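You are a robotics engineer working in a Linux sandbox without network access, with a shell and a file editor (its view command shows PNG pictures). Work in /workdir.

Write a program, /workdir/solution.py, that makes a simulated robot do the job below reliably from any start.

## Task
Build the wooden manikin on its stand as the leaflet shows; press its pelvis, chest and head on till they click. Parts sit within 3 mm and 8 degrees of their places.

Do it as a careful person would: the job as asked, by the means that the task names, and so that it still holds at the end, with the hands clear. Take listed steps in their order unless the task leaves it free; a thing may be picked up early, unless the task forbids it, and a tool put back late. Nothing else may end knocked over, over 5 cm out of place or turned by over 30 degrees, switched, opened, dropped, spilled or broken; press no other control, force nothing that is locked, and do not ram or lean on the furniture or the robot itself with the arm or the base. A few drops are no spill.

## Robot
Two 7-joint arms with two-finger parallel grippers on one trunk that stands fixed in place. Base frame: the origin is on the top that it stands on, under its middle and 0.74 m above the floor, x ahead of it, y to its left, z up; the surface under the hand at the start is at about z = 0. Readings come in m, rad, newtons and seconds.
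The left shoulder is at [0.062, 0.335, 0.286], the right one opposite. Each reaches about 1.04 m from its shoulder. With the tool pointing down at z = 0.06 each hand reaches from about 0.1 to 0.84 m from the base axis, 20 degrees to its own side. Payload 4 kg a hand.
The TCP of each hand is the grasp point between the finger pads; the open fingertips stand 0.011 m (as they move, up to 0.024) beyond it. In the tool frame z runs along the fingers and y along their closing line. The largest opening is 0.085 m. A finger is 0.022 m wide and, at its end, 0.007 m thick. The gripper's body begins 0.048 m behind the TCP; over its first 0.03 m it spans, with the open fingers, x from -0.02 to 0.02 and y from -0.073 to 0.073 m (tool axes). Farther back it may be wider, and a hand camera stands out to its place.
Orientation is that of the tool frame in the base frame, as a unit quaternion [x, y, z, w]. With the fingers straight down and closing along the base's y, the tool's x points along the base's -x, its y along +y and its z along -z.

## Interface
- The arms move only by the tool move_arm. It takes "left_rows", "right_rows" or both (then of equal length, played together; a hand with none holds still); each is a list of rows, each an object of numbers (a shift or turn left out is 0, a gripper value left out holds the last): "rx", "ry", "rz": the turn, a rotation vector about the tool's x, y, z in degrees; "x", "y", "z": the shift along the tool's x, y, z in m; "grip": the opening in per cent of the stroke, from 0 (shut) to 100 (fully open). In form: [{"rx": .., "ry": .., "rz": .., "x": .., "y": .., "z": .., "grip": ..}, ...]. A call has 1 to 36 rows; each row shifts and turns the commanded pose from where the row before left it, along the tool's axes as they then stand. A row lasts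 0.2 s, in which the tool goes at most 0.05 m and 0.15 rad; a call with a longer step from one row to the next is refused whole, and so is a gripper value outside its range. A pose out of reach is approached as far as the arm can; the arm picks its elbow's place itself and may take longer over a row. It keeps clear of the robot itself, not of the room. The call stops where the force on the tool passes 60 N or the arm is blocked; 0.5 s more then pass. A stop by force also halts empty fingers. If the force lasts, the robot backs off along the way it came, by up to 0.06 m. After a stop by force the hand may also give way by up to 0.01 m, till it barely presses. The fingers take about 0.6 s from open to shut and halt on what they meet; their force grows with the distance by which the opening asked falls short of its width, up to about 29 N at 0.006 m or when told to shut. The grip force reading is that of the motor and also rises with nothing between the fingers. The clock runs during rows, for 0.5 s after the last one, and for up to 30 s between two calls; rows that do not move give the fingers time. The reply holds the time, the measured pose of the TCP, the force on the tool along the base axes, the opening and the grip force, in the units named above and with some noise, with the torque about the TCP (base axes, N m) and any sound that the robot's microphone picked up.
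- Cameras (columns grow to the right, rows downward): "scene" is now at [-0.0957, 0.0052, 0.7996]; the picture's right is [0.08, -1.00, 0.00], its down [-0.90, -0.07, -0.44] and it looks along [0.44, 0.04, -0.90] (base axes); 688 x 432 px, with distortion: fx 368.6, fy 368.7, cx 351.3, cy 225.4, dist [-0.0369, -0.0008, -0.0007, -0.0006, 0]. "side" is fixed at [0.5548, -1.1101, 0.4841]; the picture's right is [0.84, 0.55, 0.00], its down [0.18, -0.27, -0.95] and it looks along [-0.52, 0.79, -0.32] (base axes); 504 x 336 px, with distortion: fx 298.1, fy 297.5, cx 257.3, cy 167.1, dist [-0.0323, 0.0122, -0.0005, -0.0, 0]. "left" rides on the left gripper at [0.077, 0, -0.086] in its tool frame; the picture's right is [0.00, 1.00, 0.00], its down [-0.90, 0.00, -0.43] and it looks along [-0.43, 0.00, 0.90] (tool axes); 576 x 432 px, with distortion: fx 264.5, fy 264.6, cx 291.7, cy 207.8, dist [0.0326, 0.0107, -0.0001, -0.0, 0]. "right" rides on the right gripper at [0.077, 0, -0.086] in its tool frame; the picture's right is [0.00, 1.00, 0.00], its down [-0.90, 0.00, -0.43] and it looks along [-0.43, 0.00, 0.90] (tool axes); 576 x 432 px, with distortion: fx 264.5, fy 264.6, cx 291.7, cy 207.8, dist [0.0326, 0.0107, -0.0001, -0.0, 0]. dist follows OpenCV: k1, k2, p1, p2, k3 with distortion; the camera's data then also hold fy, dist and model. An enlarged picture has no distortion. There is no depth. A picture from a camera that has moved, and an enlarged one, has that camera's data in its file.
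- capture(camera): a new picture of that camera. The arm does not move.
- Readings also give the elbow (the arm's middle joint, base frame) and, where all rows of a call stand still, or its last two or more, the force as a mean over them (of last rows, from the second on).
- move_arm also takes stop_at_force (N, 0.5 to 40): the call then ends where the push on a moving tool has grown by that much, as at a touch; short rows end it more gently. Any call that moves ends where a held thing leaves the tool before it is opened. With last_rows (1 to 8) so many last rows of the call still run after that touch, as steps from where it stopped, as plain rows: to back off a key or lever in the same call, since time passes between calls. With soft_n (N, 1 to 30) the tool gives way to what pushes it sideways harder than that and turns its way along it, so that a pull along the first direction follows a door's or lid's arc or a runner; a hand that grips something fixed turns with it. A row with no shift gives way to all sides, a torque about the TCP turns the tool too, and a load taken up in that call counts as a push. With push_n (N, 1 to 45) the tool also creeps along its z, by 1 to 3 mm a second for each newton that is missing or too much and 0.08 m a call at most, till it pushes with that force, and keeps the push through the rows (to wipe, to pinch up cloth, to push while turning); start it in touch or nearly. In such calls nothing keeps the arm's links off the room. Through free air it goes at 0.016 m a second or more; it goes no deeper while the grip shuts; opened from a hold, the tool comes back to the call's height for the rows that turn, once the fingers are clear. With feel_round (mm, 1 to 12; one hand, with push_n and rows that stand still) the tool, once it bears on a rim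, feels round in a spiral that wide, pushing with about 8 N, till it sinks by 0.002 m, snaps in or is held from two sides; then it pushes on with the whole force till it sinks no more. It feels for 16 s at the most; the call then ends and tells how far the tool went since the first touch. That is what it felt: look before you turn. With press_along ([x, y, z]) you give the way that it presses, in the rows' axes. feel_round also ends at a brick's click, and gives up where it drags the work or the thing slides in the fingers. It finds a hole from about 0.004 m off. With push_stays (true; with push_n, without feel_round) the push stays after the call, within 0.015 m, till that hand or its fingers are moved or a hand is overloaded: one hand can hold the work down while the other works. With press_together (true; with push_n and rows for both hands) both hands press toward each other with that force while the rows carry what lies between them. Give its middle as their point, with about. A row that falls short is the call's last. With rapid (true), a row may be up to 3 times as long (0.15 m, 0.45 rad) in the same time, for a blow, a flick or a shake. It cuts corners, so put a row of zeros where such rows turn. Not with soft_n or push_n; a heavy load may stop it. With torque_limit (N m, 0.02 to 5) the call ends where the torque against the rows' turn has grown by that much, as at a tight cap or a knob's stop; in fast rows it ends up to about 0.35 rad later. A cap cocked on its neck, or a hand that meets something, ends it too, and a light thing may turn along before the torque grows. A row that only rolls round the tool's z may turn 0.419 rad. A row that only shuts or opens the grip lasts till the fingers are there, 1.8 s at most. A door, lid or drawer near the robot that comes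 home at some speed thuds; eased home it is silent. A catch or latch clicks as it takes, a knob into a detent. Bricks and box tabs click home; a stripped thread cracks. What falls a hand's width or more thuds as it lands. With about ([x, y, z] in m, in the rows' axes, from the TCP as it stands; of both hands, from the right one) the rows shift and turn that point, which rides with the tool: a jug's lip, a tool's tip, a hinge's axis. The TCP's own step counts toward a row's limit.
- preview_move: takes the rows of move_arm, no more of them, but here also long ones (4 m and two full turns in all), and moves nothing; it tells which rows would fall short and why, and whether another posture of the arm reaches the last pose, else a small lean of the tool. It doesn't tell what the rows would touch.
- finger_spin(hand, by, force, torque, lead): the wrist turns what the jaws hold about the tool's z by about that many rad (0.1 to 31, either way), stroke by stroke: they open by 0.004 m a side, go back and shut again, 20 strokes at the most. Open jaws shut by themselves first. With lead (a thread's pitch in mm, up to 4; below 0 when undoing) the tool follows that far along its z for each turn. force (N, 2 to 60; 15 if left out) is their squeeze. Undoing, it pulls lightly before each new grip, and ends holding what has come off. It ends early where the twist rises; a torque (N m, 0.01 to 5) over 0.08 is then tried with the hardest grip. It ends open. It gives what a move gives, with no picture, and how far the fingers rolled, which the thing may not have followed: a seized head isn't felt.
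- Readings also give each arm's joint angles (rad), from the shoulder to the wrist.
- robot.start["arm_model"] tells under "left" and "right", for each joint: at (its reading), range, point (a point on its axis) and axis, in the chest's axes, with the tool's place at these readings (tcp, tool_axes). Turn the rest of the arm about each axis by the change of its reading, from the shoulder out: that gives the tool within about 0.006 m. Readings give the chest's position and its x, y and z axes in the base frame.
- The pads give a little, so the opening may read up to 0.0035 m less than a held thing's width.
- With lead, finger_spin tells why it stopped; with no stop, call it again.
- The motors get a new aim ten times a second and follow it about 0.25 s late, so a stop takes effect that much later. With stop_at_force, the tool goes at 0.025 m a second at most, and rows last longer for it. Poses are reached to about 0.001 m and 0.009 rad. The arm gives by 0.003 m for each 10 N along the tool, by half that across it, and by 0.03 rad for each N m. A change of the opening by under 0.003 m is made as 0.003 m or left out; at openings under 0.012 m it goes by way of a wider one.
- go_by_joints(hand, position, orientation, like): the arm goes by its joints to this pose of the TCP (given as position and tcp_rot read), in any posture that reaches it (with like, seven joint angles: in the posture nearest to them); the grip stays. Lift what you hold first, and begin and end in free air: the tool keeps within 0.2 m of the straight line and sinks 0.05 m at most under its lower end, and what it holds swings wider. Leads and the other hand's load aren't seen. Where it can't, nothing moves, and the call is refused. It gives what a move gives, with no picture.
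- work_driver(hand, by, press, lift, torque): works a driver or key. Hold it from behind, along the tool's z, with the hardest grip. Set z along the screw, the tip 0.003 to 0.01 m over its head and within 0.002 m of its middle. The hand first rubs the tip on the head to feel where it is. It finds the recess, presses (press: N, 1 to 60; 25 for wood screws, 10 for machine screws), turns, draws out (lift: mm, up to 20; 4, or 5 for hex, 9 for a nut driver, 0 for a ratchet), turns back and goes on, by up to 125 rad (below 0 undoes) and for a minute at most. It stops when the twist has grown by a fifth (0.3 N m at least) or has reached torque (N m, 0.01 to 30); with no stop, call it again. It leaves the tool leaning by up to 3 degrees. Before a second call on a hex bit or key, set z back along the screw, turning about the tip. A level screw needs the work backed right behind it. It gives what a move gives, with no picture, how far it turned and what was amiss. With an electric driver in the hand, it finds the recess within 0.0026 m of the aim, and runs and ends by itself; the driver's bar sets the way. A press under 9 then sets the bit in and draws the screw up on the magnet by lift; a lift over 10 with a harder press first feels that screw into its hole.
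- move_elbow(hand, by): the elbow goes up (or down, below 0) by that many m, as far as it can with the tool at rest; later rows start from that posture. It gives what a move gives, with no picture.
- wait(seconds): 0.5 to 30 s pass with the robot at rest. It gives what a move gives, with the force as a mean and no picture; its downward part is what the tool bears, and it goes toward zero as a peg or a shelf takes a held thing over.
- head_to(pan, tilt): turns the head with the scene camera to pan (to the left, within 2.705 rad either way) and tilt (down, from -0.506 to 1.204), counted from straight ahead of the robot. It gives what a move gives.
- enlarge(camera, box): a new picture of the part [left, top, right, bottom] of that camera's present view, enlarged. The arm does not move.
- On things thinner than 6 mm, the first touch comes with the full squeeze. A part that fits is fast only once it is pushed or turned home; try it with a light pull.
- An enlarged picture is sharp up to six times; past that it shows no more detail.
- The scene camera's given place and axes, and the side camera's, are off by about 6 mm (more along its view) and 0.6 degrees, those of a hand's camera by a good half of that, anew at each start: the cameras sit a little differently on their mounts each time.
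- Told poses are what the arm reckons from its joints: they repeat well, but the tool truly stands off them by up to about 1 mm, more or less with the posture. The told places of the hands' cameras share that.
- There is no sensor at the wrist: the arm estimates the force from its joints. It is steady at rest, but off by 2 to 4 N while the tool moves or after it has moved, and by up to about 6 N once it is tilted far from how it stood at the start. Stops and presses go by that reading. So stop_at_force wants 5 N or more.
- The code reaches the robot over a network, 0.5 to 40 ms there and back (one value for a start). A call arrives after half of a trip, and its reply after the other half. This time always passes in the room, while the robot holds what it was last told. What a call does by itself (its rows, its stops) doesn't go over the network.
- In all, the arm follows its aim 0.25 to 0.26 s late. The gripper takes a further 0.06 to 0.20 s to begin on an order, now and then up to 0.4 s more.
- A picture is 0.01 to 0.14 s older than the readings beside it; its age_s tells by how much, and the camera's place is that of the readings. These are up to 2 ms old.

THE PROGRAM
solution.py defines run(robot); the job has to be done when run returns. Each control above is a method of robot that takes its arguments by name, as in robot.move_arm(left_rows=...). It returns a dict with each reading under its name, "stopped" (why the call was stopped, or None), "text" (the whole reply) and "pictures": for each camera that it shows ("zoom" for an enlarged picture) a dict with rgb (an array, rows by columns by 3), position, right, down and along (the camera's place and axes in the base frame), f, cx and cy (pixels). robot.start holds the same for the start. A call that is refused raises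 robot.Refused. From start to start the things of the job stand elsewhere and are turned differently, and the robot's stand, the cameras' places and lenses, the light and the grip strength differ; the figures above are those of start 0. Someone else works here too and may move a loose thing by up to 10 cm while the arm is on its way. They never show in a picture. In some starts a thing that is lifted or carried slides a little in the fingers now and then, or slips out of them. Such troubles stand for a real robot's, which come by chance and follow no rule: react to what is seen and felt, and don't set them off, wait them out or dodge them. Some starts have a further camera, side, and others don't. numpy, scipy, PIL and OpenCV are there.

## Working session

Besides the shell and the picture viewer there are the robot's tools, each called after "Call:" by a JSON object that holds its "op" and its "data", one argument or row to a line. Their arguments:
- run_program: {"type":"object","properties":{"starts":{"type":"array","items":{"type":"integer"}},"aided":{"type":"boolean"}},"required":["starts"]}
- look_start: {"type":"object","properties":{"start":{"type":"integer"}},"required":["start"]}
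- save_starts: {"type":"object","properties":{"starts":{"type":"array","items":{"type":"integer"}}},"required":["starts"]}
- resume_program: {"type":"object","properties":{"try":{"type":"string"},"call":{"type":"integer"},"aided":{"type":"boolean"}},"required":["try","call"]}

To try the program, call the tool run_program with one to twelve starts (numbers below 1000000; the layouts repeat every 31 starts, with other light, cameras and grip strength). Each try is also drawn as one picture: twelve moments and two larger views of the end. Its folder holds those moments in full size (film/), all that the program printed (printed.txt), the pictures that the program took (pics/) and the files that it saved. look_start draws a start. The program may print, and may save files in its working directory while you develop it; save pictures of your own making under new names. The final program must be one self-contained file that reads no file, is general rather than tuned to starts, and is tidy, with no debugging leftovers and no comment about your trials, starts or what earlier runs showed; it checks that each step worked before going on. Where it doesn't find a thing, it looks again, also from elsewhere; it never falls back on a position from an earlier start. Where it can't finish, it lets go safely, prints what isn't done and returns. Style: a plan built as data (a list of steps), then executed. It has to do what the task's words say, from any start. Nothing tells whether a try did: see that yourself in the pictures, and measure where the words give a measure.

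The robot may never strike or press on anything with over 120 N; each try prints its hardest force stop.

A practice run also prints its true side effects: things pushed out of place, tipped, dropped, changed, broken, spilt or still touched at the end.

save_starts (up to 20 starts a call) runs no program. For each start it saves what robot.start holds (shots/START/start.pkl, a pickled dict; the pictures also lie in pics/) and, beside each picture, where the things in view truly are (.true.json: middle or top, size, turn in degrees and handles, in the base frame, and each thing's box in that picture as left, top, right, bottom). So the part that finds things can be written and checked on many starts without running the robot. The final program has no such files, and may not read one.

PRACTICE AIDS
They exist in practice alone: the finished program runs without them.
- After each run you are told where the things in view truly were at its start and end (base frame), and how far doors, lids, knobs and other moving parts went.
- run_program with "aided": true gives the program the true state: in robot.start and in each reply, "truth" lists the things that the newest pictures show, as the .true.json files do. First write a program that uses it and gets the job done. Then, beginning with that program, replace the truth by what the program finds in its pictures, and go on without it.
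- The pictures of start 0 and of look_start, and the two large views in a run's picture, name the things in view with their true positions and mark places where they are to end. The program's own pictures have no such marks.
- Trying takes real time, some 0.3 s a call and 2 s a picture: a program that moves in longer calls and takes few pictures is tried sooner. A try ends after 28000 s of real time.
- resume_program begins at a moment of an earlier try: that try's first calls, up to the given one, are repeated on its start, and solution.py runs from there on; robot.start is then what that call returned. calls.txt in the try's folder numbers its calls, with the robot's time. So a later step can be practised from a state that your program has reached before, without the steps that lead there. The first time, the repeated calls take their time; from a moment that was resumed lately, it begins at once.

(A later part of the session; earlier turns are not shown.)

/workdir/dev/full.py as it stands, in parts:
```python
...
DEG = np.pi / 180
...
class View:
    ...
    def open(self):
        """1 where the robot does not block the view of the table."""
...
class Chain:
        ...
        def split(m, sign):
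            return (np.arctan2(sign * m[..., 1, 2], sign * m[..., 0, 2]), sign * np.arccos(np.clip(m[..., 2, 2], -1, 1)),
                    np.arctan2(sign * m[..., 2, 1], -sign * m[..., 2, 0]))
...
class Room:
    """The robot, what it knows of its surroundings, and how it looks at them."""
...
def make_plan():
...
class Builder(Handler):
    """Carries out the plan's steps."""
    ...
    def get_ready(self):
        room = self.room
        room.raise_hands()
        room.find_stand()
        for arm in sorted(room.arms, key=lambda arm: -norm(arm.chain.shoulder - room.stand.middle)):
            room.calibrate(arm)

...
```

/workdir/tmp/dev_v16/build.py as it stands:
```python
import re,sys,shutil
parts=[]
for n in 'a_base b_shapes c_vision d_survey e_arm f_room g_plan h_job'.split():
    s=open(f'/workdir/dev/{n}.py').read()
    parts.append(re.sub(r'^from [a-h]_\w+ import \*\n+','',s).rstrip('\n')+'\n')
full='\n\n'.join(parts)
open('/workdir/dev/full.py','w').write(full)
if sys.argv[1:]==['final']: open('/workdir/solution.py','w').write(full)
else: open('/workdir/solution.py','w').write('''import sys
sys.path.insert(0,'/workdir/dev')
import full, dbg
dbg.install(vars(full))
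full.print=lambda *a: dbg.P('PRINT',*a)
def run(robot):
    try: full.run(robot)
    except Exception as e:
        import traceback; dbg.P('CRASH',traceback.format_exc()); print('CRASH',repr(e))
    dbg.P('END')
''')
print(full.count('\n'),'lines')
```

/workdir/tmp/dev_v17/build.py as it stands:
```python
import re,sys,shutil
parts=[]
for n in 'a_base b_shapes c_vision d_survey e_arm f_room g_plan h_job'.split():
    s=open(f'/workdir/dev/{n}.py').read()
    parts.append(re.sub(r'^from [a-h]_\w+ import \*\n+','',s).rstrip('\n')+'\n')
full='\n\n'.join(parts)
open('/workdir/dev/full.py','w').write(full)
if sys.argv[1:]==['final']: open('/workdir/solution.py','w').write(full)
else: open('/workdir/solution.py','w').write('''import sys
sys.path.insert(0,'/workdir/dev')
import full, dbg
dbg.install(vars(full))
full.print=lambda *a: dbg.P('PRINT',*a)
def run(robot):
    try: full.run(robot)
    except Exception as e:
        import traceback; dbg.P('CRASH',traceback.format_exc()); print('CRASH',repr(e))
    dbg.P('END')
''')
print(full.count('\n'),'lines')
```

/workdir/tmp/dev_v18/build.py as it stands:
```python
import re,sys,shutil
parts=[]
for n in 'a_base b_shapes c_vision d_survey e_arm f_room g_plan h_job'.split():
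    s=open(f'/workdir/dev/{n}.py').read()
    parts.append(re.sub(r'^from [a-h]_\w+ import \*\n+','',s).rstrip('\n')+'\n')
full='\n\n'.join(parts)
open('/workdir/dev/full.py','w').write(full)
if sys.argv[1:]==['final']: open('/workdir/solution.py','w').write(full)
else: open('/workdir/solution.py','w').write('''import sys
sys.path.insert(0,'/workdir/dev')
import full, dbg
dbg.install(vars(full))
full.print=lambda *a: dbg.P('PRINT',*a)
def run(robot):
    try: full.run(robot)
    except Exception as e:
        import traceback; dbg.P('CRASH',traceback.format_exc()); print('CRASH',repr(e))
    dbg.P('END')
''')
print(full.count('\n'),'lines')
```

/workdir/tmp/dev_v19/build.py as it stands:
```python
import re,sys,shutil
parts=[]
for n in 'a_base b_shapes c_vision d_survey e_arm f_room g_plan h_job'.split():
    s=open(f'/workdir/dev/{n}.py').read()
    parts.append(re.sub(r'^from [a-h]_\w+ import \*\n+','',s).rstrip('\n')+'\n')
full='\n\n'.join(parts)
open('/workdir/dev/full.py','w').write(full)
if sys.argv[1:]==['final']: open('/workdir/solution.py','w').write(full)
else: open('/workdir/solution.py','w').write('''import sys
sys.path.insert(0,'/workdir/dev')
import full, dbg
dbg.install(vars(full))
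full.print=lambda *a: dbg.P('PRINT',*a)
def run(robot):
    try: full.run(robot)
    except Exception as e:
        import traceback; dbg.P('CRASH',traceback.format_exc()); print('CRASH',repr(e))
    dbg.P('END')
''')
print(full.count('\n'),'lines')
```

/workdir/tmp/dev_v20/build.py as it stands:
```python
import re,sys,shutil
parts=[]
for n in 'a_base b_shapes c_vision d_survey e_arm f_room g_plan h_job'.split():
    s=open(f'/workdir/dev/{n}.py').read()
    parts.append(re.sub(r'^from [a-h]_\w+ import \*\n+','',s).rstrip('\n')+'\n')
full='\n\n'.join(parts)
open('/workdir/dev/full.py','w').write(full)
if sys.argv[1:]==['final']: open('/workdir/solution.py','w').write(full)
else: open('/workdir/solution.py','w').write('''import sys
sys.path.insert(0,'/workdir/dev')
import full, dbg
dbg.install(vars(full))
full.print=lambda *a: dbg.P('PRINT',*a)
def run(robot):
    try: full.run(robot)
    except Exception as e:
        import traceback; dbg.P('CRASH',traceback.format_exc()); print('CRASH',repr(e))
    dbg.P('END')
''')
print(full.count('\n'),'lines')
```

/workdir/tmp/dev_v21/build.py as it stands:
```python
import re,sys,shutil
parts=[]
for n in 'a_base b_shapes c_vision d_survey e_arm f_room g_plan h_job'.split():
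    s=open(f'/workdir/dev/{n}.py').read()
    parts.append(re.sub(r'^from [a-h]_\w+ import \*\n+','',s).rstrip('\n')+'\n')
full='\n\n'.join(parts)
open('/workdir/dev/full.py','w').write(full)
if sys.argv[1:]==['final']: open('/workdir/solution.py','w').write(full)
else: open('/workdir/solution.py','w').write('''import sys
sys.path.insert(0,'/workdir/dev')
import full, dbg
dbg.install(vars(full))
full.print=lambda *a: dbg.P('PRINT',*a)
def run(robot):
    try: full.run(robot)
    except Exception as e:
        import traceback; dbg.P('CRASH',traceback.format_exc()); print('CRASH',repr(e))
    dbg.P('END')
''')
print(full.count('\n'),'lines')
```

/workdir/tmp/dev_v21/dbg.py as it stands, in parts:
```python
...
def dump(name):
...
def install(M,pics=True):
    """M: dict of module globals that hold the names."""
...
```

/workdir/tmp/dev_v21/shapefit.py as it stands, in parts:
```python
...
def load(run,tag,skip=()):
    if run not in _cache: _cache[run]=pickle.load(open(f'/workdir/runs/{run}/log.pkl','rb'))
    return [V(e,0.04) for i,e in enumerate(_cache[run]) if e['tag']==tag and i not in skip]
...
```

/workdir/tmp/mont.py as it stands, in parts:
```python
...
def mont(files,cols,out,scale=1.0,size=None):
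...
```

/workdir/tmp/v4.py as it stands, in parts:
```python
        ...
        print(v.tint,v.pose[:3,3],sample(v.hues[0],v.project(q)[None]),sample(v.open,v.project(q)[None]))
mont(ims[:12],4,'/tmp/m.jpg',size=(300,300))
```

```bash
cd /workdir; cat dev/d_survey.py; ls runs/038_start73/pics | tail -8; cat runs/038_start73/pics/$(ls runs/038_start73/pics | grep json | tail -1); tail -70 runs/038_start73/calls.txt | awk '{printf "%s:%s ", $1,$4}'
```

```text
from c_vision import *


# ---------------------------------------------------------------- finding the parts

# Tried in turn while parts are missing: the hull's quorum, whether they may be propped, and the share of an outline that must show.
SEARCHES = ((75, False, 0.72), (55, False, 0.72), (60, True, 0.72), (65, False, 0.55), (60, True, 0.6))


def turn_onto(a, b):
    """The least rotation that takes direction a to b."""
    across = np.cross(a, b)
    return rot(unit(across) if norm(across) > 1e-9 else unit(np.cross(a, EX + 0.1 * EY)), angle_between(a, b))


def layers(views, image_of, without=()):
    """For each view an image and its weight, which is nil where the robot or a known part is in the way."""
    weights = [view.open * (1 - cv2.dilate(view.silhouette(without), np.ones((5, 5), np.uint8))) for view in views]
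    return [(view, cv2.merge([image_of(view) * weight, weight])) for view, weight in zip(views, weights)]


def blend(stack, grid, height):
    """The mean of such images on a level plane; it fades where fewer than three views show the place."""
    total = sum(view.flatten(image, grid, height) for view, image in stack)
    return total[..., 0] / np.maximum(total[..., 1], 2.4)


def find_boards(views, grid, parts):
    """The green peg boards as boxes, and points of their short pegs and their thick post."""
    green = blend(layers(views, lambda view: np.minimum(view.hues[1], 0.05), parts), grid, BOARD_HEIGHT) < -0.08
    green = cv2.morphologyEx(green.astype(np.uint8), cv2.MORPH_OPEN, np.ones((5, 5), np.uint8))
    boxes, inside = [], np.zeros(grid.shape, np.uint8)
    for contour in cv2.findContours(green, cv2.RETR_EXTERNAL, cv2.CHAIN_APPROX_SIMPLE)[0]:
        middle, size, angle = cv2.minAreaRect(contour[:, 0, ::-1].astype(np.float32))
        if 0.01 < cv2.contourArea(contour) * grid.step ** 2 < 0.06:
            boxes.append((frame(rot(EZ, angle * DEG), (*grid.point(middle), 0)), np.r_[np.array(size) * grid.step / 2 + 0.001, BOARD_HEIGHT]))
            cv2.fillConvexPoly(inside, np.int32(cv2.boxPoints((middle, np.array(size) - 8, angle))[:, ::-1]), 1)
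    brown = blend(layers(views, lambda view: np.minimum(view.hues[1] + 0.15, 0.25), parts), grid, BOARD_HEIGHT + 0.004)
    labels, count = ndimage.label((brown > 0.14) & (inside > 0))
    points = [np.zeros((0, 3))]
    for spots in (grid.point(np.argwhere(labels == i + 1)) for i in range(count)):
        top = 0.028 if 22 < len(spots) < 90 else 0.007
        points += [np.c_[spots, np.full(len(spots), BOARD_HEIGHT + height)] for height in np.arange(top, 0, -0.0035)]
    return boxes, np.concatenate(points)


def find_leaflet(views, stand):
    """The leaflet behind the stand as a leaning box, by its bright lower edge; None if that doesn't show."""
    grid = Grid(stand.pose[:3, 3] + (0.13, -0.4, 0), stand.pose[:3, 3] + (0.37, 0.4, 0), 0.002)
    rises = []
    for view in views:
        light, known = view.flatten(view.light, grid, 0), view.flatten(view.open, grid, 0) > 0.99
        known = known[4:] & known[:-4]
        rises.append([np.clip(light[4:] - light[:-4], -0.3, 0.3) * known, known])
    rise, count = np.sum(rises, 0)
    rise, best = np.float32(rise / np.maximum(count, 1)), (0.07, None)
    for yaw in np.arange(-14, 14.1, 0.5) * DEG:
        span = np.arange(-100, 101)
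        line = np.zeros((53, 201), np.float32)
        line[np.round(26 - span * np.tan(yaw)).astype(int), span + 100] = 1 / 201
        scores = cv2.matchTemplate(rise, line, cv2.TM_CCORR)
        if scores.max() > best[0]:
            foot = grid.point(np.array(np.unravel_index(scores.argmax(), scores.shape)) + (28, 100))
            best = scores.max(), frame(rot(EZ, yaw) @ rot(EY, 19.5 * DEG), (*foot, 0))
    return None if best[1] is None else (best[1] @ shift((0.1, 0, 0.137)), np.array([0.105, 0.23, 0.15]))


class Hull:
    """The cells over the table that look like wood in so many per cent of the views, the known parts left aside."""

    def __init__(self, views, grid, known, quorum):
        self.grid, stack = grid, layers(views, lambda view: view.wood, known)
        self.value = np.stack([np.clip(100 * blend(stack, grid, (level + 0.5) * grid.step) - quorum, -30, 10).astype(np.int8)
                               for level in range(52)], -1)

    def points(self, cells):
        return np.c_[self.grid.point(cells[:, :2]), (cells[:, 2] + 0.5) * self.grid.step]

    def lumps(self):
        """The cells of each connected lump that stands on something."""
        labels, _ = ndimage.label(self.value > 0)
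        found = [np.argwhere(labels[box] == i + 1) + [side.start for side in box]
                 for i, box in enumerate(ndimage.find_objects(labels)) if box[2].start < 12]
        return sorted((cells for cells in found if len(cells) > 15), key=len, reverse=True)

    def guesses(self, cells, kinds, propped):
        """Ways in which parts might lie within a lump, at rest on the level or propped at any angle; the best first."""
        low, high = cells.min(0) - (30, 30, 0), cells.max(0) + (31, 31, 0)
        block = np.full((*(high - low)[:2], 60), -30, np.int8)
        a, b = np.maximum(low[:2], 0), np.minimum(high[:2], self.grid.shape)
        block[a[0] - low[0]:b[0] - low[0], a[1] - low[1]:b[1] - low[1], :52] = self.value[a[0]:b[0], a[1]:b[1]]
        spots = np.unique(cells[:, :2], axis=0) - low[:2]
        spots = spots[::1 + len(spots) // 2000]
        spots = np.concatenate([np.c_[spots, np.full(len(spots), lift)] for lift in (0, 4, 7)])
        strides = np.array(block.strides)
        starts = spots @ strides
        found = []
        for kind in kinds:
            if not 0.4 < len(cells) * self.grid.step ** 3 / kind.volume < (5 if propped else np.inf):
                continue
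            for down in kind.slants if propped else kind.rests:
                lying = turn_onto(down, -EZ)
                heights = (kind.corners - kind.middle) @ lying[2]
                if np.ptp(heights) > (high[2] + 6) * self.grid.step:
                    continue
                yaws = np.arange(0, 360, 10) if down[2] > -0.999 else np.arange(0, 360 / (kind.turns or 360), 10)
                turns = rot(EZ, yaws * DEG) @ lying
                points = (kind.core - kind.middle) @ np.swapaxes(turns, 1, 2) - heights.min() * EZ
                shifts = np.floor(points / self.grid.step + (0.5, 0.5, 0)).astype(int) @ strides
                scores = np.array([block.take(starts + each[:, None], mode="clip").sum(0, np.int16) for each in shifts])
                best = scores.max(1)
                for _ in range(2):
                    i = best.argmax()
                    if best[i] > 0:
                        spot = spots[scores[i].argmax()]
                        middle = np.r_[self.grid.point(spot[:2] + low[:2]), spot[2] * self.grid.step - heights.min()]
                        found.append((best[i], Body(kind, frame(turns[i], middle - turns[i] @ kind.middle))))
                    best[np.abs(wrap((yaws - yaws[i]) * DEG)) < 100 * DEG] = 0
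        return sorted(found, key=lambda guess: -guess[0])


def slack_at_rest(body):
    """How far a part that lies about may be from a rough guess."""
    return spread(3, (1, 1, 15) if body.pose[2, 2] > 0.999 else 15)


def seeing(views, body):
    """The views that show most of a part."""
    points = apply(body.pose, body.kind.core[::4])
    shares = np.array([np.mean(view.shows(points) & ~hidden(view.pose[:3, 3], points, view.screens)) for view in views])
    return [views[i] for i in np.argsort(-shares)[:8] if shares[i] > 0.4]


def identify(views, guesses, others, least):
    """The best fit of several guesses at one part, or None if the pictures bear none of them out by the least share."""
    best = (least, None)
    for guess in guesses:
        result = fit(seeing(views, guess), [guess], [slack_at_rest(guess)], others, 0.004, 6)
        merit = result.support() + 0.03 * (guess.pose[2, 2] > 0.999)
        if merit > best[0] and result.hits.sum() > 60:
            best = merit, result.bodies[0]
    return best[1]


def find_parts(views, grid, wanted, known):
    """The parts of the wanted kinds that lie about, the surest first."""
    found, searches = [], deque(SEARCHES)
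    while searches and len(found) < len(wanted):
        (quorum, propped, least), before = searches[0], len(found)
        hull = Hull(views, grid, known + found, quorum)
        for cells in hull.lumps():
            missing = [kind for kind in KINDS if wanted.count(kind) > sum(body.kind is kind for body in found)]
            guesses = hull.guesses(cells, missing, propped)
            likely = [guess for score, guess in guesses[:8] if score > 0.6 * guesses[0][0]]
            found += filter(None, [identify(views, likely, known + found, least)])
        if len(found) == before:
            searches.popleft()
    return found


def find_clutter(views, grid, parts):
    """Points of whatever wood is there besides the parts."""
    hull = Hull(views, grid, parts, 75)
    return hull.points(np.concatenate([np.zeros((0, 3), int)] + hull.lumps()))
991_zoom.json
991_zoom.png
993_zoom.json
993_zoom.png
994_zoom.json
994_zoom.png
997_zoom.json
997_zoom.png
{"position": [0.4656, 0.1857, 0.2778], "right": [-0.6022, -0.3656, 0.7097], "down": [-0.4412, 0.8933, 0.0858], "along": [-0.6654, -0.2614, -0.6993], "f": 534.2, "cx": 27.5, "cy": 444.6, "age_s": 0.042}1393:enlarge 1394:enlarge 1395:go_by_joints 1396:enlarge 1397:enlarge 1398:go_by_joints 1399:enlarge 1400:enlarge 1401:go_by_joints 1402:enlarge 1403:go_by_joints 1404:go_by_joints 1405:enlarge 1406:enlarge 1407:go_by_joints 1408:enlarge 1409:enlarge 1410:go_by_joints 1411:enlarge 1412:enlarge 1413:go_by_joints 1414:enlarge 1415:enlarge 1416:go_by_joints 1417:go_by_joints 1418:go_by_joints 1419:go_by_joints 1420:enlarge 1421:enlarge 1422:go_by_joints 1423:enlarge 1424:enlarge 1425:go_by_joints 1426:enlarge 1427:enlarge 1428:go_by_joints 1429:enlarge 1430:enlarge 1431:go_by_joints 1432:go_by_joints 1433:enlarge 1434:enlarge 1435:go_by_joints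 1436:go_by_joints 1437:enlarge 1438:enlarge 1439:go_by_joints 1440:go_by_joints 1441:enlarge 1442:enlarge 1443:go_by_joints 1444:go_by_joints 1445:enlarge 1446:enlarge 1447:go_by_joints 1448:go_by_joints 1449:go_by_joints 1450:go_by_joints 1451:enlarge 1452:enlarge 1453:go_by_joints 1454:enlarge 1455:enlarge 1456:go_by_joints 1457:enlarge 1458:enlarge 1459:go_by_joints 1460:enlarge 1461:enlarge 1462:go_by_joints 
```

View /workdir/runs/038_start73/film.png

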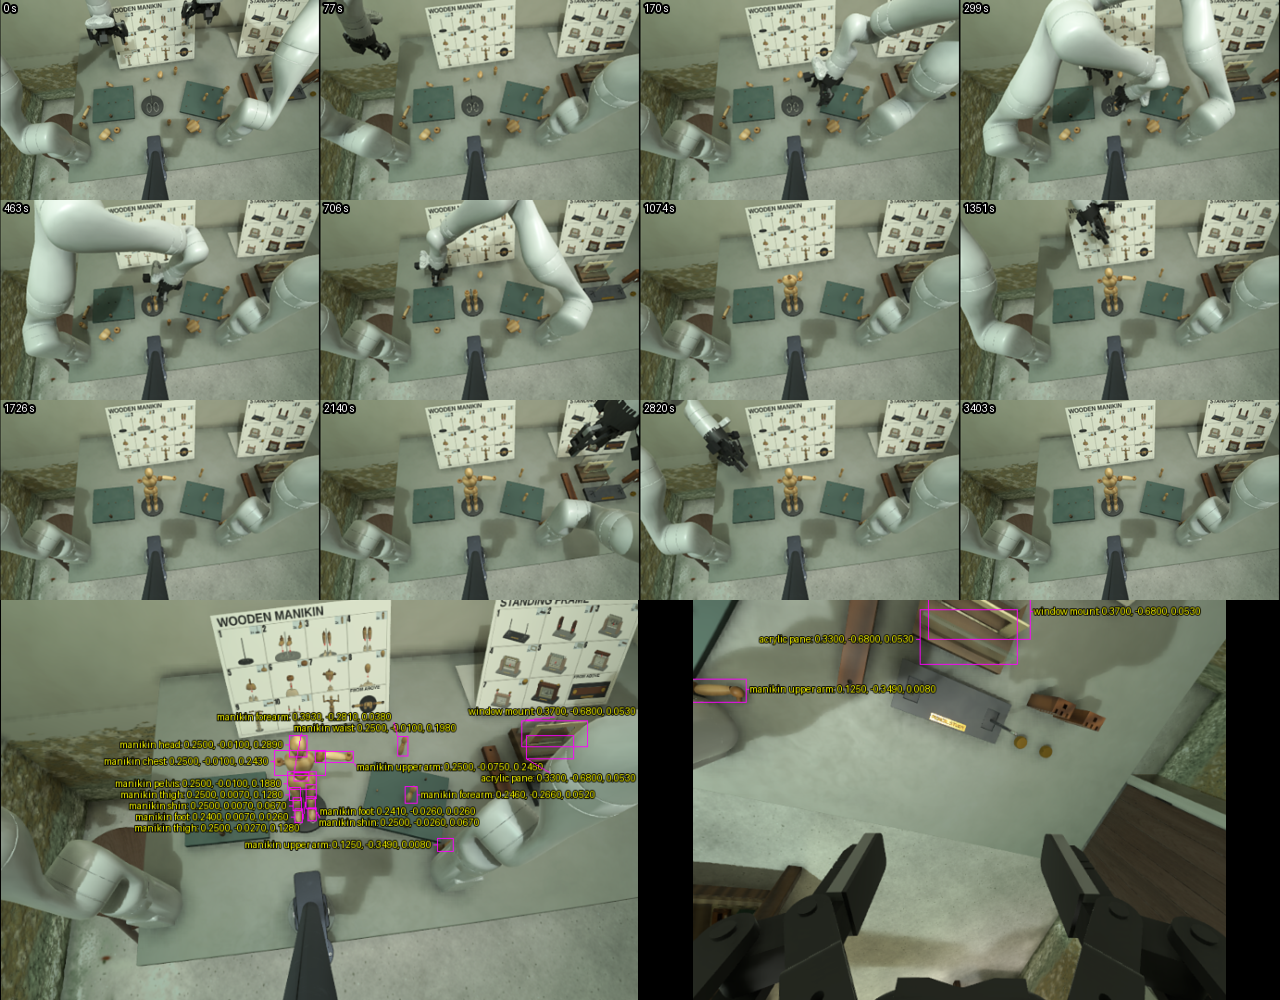

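```bash
cd /workdir; sed -n 1,135p dev/c_vision.py; awk '$2>1150 && $2<1560 {printf "%s:%s(%d) ", $1,substr($4,1,4),$2}' runs/038_start73/calls.txt
```

```text
from b_shapes import *


# ---------------------------------------------------------------- measuring in pictures

@dataclass(eq=False)
class Body:
    """A thing of some kind at a pose."""
    kind: Kind
    pose: np.ndarray

    @property
    def middle(self):
        return place(self.pose, self.kind.middle)

    @property
    def skin(self):
        return apply(self.pose, self.kind.skin)


def told_pose(picture):
    axes = np.c_[picture["right"], picture["down"], picture["along"]]
    return frame(Rotation.from_matrix(axes).as_matrix(), picture["position"])


def sample(image, pixels):
    pixels = np.asarray(pixels, np.float32)
    return cv2.remap(image, pixels[..., 0], pixels[..., 1], cv2.INTER_LINEAR, borderMode=cv2.BORDER_REPLICATE)


def hidden(eye, points, balls, margin=0.0015):
    """Which points lie behind one of the spheres, as seen from the eye."""
    to, radii = balls[:, :3] - eye, balls[:, 3] + margin
    outside = norm(to) > radii + 0.01
    to, radii = to[outside], radii[outside]
    along = unit(points - eye) @ to.T
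    crossed = np.sum(to ** 2, 1) - along ** 2 < radii ** 2
    return (crossed & (along > 0) & (along - radii < norm(points - eye)[:, None])).any(1)


class View:
    """An undistorted picture, where it was taken from, and the spheres that may have stood in its way."""

    def __init__(self, picture, pose, tint, screens):
        self.rgb, self.focal, self.centre = picture["rgb"], picture["f"], np.array([picture["cx"], picture["cy"]])
        self.pose, self.tint, self.screens = pose, tint, screens
        self.size = np.array(self.rgb.shape[1::-1])

    @property
    def channels(self):
        return cv2.split(cv2.GaussianBlur(self.rgb.astype(np.float32), (0, 0), 0.8))

    @cached_property
    def light(self):
        return np.log(sum(self.channels) / 3 + 8)

    @property
    def hues(self):
        """Red against blue and red against green, counted from the table's colour."""
        red, green, blue = (np.log(channel + 8) for channel in self.channels)
        return red - blue - np.float32(self.tint[0]), red - green - np.float32(self.tint[1])

    @cached_property
    def wood(self):
        glare = np.clip((self.channels[0] - 225) / 25, 0, 1)
        return np.clip((self.hues[0] * (1 + glare) - 0.12) / 0.32, 0, 1)

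    @cached_property
    def warmth(self):
        red, _, blue = self.channels
        return red - blue * np.float32(np.exp(self.tint[0] + 0.05))

    @cached_property
    def open(self):
        """1 where the robot does not block the view of the table."""
        pixels = np.stack(np.meshgrid(*(np.linspace(0, n - 1, n // 6) for n in self.size)), -1)
        rays = np.c_[(pixels.reshape(-1, 2) - self.centre) / self.focal, np.ones(pixels.size // 2)] @ self.pose[:3, :3].T
        eye = self.pose[:3, 3]
        blocked = hidden(eye, eye + rays * (eye[2] / np.maximum(-rays[:, 2:], 0.05)), self.screens, 0.003)
        blocked = cv2.resize(blocked.reshape(pixels.shape[:2]).astype(np.float32), tuple(self.size))
        return (blocked < 0.05).astype(np.float32)

    def within(self, pose):
        """The same view in the axes of a pose."""
        view, back = copy(self), inverse(pose)
        view.pose, view.screens = back @ self.pose, np.c_[apply(back, self.screens[:, :3]), self.screens[:, 3]]
        return view

    def project(self, points):
        local = apply(inverse(self.pose), points)
        return local[..., :2] / np.maximum(local[..., 2:], 0.01) * self.focal + self.centre

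    def shows(self, points, border=5):
        pixels = self.project(points)
        return ((pixels > border) & (pixels < self.size - 1 - border)).all(-1)

    def pixel_size(self, point):
        return abs(place(inverse(self.pose), point)[2]) / self.focal

    def flatten(self, image, grid, height):
        """The image as it lies on a level plane; 0 outside the picture."""
        camera = np.array([[self.focal, 0, self.centre[0]], [0, self.focal, self.centre[1]], [0, 0, 1]])
        plane = np.array([[0, grid.step, grid.low[0]], [grid.step, 0, grid.low[1]], [0, 0, height], [0, 0, 1]])
        return cv2.warpPerspective(image, camera @ inverse(self.pose)[:3] @ plane, grid.shape[::-1],
                                   flags=cv2.INTER_LINEAR | cv2.WARP_INVERSE_MAP)

    def silhouette(self, bodies):
        mask = np.zeros(self.rgb.shape[:2], np.uint8)
        for body in bodies:
            if self.shows(body.middle[None], -body.kind.radius / self.pixel_size(body.middle))[0]:
                for piece in body.kind.pieces:
                    hull = cv2.convexHull(self.project(apply(body.pose, piece)).astype(np.float32))
                    cv2.fillConvexPoly(mask, np.round(hull * 16).astype(np.int32), 1, shift=4)
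        return mask


class Grid:
    """A level raster: rows run along x, columns along y."""

    def __init__(self, low, high, step):
        self.low, self.step = np.array(low[:2]), step
        self.shape = tuple(int(n) + 1 for n in (np.array(high[:2]) - self.low) / step)

    def point(self, cells):
        return self.low + np.asarray(cells) * self.step


def outline(view, body, covered):
    """Points of a part's outline and their outward normals in the picture, where no wood lies beside them."""
    points, normals = [], []
    spacing = max(2.5, 0.0008 / view.pixel_size(body.middle))
    for piece in body.kind.pieces:
        corners = apply(body.pose, piece)
        pixels = view.project(corners)
        ring = cv2.convexHull(pixels.astype(np.float32), returnPoints=False)[:, 0]
653:move(1152) 654:go_b(1156) 655:go_b(1160) 656:enla(1160) 657:enla(1160) 658:move(1161) 659:enla(1161) 660:move(1163) 661:move(1164) 662:move(1166) 663:move(1167) 664:move(1168) 665:move(1169) 666:move(1170) 667:move(1171) 668:enla(1171) 669:go_b(1174) 670:go_b(1176) 671:move(1177) 672:enla(1177) 673:move(1179) 674:go_b(1182) 675:go_b(1184) 676:enla(1184) 677:enla(1184) 678:capt(1184) 679:move(1185) 680:capt(1185) 681:move(1186) 682:enla(1186) 683:enla(1186) 684:move(1188) 685:enla(1188) 686:enla(1188) 687:move(1189) 688:move(1190) 689:enla(1190) 690:enla(1190) 691:go_b(1193) 692:go_b(1196) 693:move(1197) 694:go_b(1201) 695:go_b(1204) 696:move(1205) 697:go_b(1208) 698:go_b(1212) 699:move(1213) 700:move(1215) 701:move(1218) 702:move(1219) 703:move(1220) 704:move(1221) 705:go_b(1224) 706:enla(1224) 707:enla(1224) 708:move(1226) 709:enla(1226) 710:move(1227) 711:move(1229) 712:move(1230) 713:move(1231) 714:move(1232) 715:move(1233) 716:move(1235) 717:enla(1235) 718:go_b(1236) 719:go_b(1240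) 720:move(1240) 721:enla(1240) 722:move(1242) 723:go_b(1246) 724:go_b(1249) 725:enla(1249) 726:enla(1249) 727:capt(1249) 728:move(1250) 729:capt(1250) 730:move(1251) 731:capt(1251) 732:move(1252) 733:capt(1252) 734:move(1253) 735:capt(1253) 736:move(1254) 737:capt(1254) 738:move(1255) 739:capt(1255) 740:move(1256) 741:enla(1256) 742:enla(1256) 743:move(1257) 744:enla(1257) 745:enla(1258) 746:move(1259) 747:move(1261) 748:enla(1261) 749:enla(1261) 750:go_b(1264) 751:go_b(1268) 752:move(1268) 753:go_b(1284) 754:go_b(1287) 755:move(1289) 756:go_b(1293) 757:go_b(1296) 758:go_b(1298) 759:enla(1298) 760:enla(1298) 761:move(1299) 762:enla(1299) 763:move(1300) 764:move(1301) 765:move(1303) 766:move(1304) 767:move(1305) 768:move(1306) 769:move(1307) 770:enla(1307) 771:go_b(1310) 772:move(1311) 773:enla(1311) 774:move(1312) 775:move(1314) 776:move(1315) 777:move(1317) 778:enla(1317) 779:move(1318) 780:enla(1318) 781:go_b(1350) 782:go_b(1353) 783:go_b(1356) 784:move(1357) 785:go_b(1370) 786:go_b(1371) 787:enla(1371) 788:enla(1371) 789:move(1373) 790:enla(1373) 791:move(1374) 792:move(1376) 793:move(1377) 794:move(1378) 795:move(1379) 796:move(1381) 797:move(1382) 798:move(1383) 799:move(1384) 800:go_b(1398) 801:go_b(1401) 802:enla(1401) 803:go_b(1404) 804:go_b(1406) 805:go_b(1419) 806:enla(1419) 807:enla(1419) 808:go_b(1426) 809:enla(1426) 810:enla(1426) 811:go_b(1429) 812:enla(1429) 813:enla(1429) 814:go_b(1438) 815:enla(1438) 816:enla(1439) 817:go_b(1442) 818:go_b(1446) 819:go_b(1449) 820:go_b(1452) 821:enla(1453) 822:enla(1453) 823:go_b(1454) 824:go_b(1463) 825:enla(1463) 826:enla(1463) 827:go_b(1464) 828:go_b(1466) 829:enla(1466) 830:enla(1466) 831:go_b(1467) 832:go_b(1475) 833:enla(1475) 834:enla(1475) 835:go_b(1505) 836:go_b(1518) 837:enla(1518) 838:enla(1518) 839:go_b(1519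) 840:go_b(1527) 841:enla(1527) 842:enla(1527) 843:go_b(1528) 844:go_b(1531) 845:enla(1531) 846:enla(1531) 847:go_b(1532) 848:go_b(1542) 849:enla(1542) 850:enla(1542) 851:go_b(1545) 852:go_b(1549) 853:go_b(1552) 854:go_b(1555) 855:enla(1555) 856:enla(1555) 857:go_b(1556) 
```

```bash
cd /workdir; python dev/build.py; cat > solution.py <<'X'
import sys
sys.path.insert(0,'/workdir/dev')
import full, dbg
dbg.install(vars(full))
def run(robot):
    b=full.Builder(full.Room(robot),full.make_plan()); b.get_ready(); b.done.add(b.plan[0]); dbg.STATE['builder']=b; dbg.dump('ready')
X
cat > tmp/q7.py <<'E'
from st import *
import json,glob,cv2
from mont import mont
P=np.array([0.125,-0.349,0.008]); ims=[]
for f in sorted(glob.glob('/workdir/runs/038_start73/pics/*_zoom.json'),key=lambda f:int(f.split('/')[-1].split('_')[0])):
    n=int(f.split('/')[-1].split('_')[0])
    if not 1400<n<1470: continue
    j=json.load(open(f)); R=np.array([j['right'],j['down'],j['along']]); l=R@(P-j['position']); u,v=l[:2]/l[2]*j['f']+(j['cx'],j['cy'])
    im=cv2.imread(f[:-4]+'png')
    if l[2]>0 and 0<u<im.shape[1] and 0<v<im.shape[0]:
        for z in (0,0.1,0.2):
          for r,c in ((0.046,(0,255,0)),(0.059,(0,0,255))):
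            for a in np.arange(0,360,4)*DEG:
                l=R@(np.array([0.062+r*np.cos(a),-0.335+r*np.sin(a),z])-j['position']); q=l[:2]/l[2]*j['f']+(j['cx'],j['cy'])
                if l[2]>0 and z==0: cv2.circle(im,(int(q[0]),int(q[1])),1,c,-1)
        im=cv2.copyMakeBorder(im,150,150,150,150,0)[int(v):int(v)+300,int(u):int(u)+300]; cv2.putText(im,'%d %s'%(n,np.round(j['position'],2)),(2,15),0,0.45,(0,255,255)); ims.append(im)
print(len(ims)); mont(ims[:12],4,'/tmp/m.jpg',size=(300,300))
E
cd tmp; python q7.py
```

```text
2494 lines
19
```

View /tmp/m.jpg

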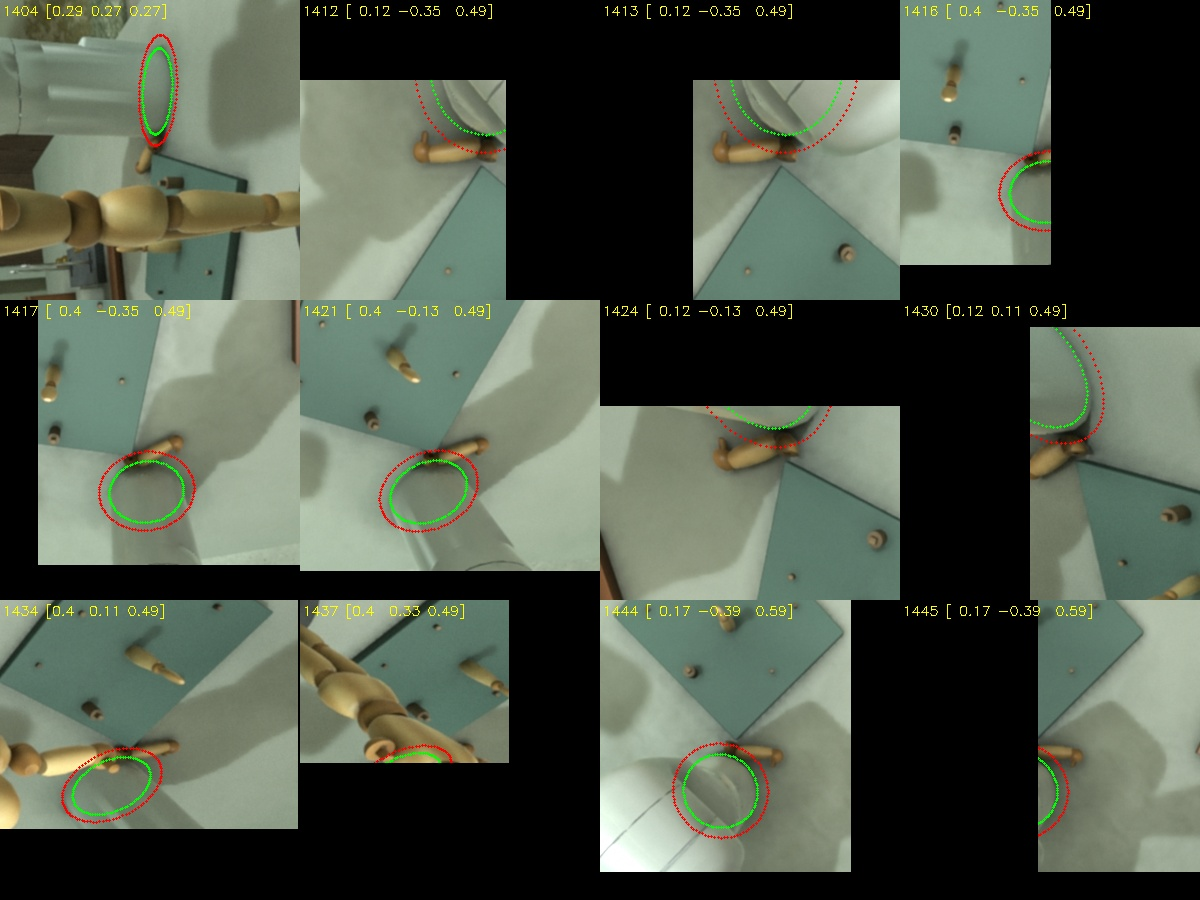

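```bash
cd /workdir && cp solution.py tmp/stub_ready.py && cp tmp/final_v21.py solution.py && wc -l solution.py && python dev/build.py final >/dev/null; diff solution.py tmp/final_v21.py && echo same; cat tmp/stub_ready.py | tail -30; ls; wc -l dev/*.py
```

```text
2494 solution.py
same
import sys
sys.path.insert(0,'/workdir/dev')
import full, dbg
dbg.install(vars(full))
def run(robot):
    b=full.Builder(full.Room(robot),full.make_plan()); b.get_ready(); b.done.add(b.plan[0]); dbg.STATE['builder']=b; dbg.dump('ready')
dev
pics
runs
shots
solution.py
start0
tmp
   100 dev/a_base.py
   199 dev/b_shapes.py
    20 dev/build.py
   304 dev/c_vision.py
    90 dev/collect.py
   164 dev/d_survey.py
   151 dev/dbg.py
   421 dev/e_arm.py
   230 dev/f_room.py
  2494 dev/full.py
   456 dev/g_plan.py
   627 dev/h_job.py
    61 dev/kin_tmp.py
   102 dev/shapefit.py
    24 dev/x0.py
  5443 total
```

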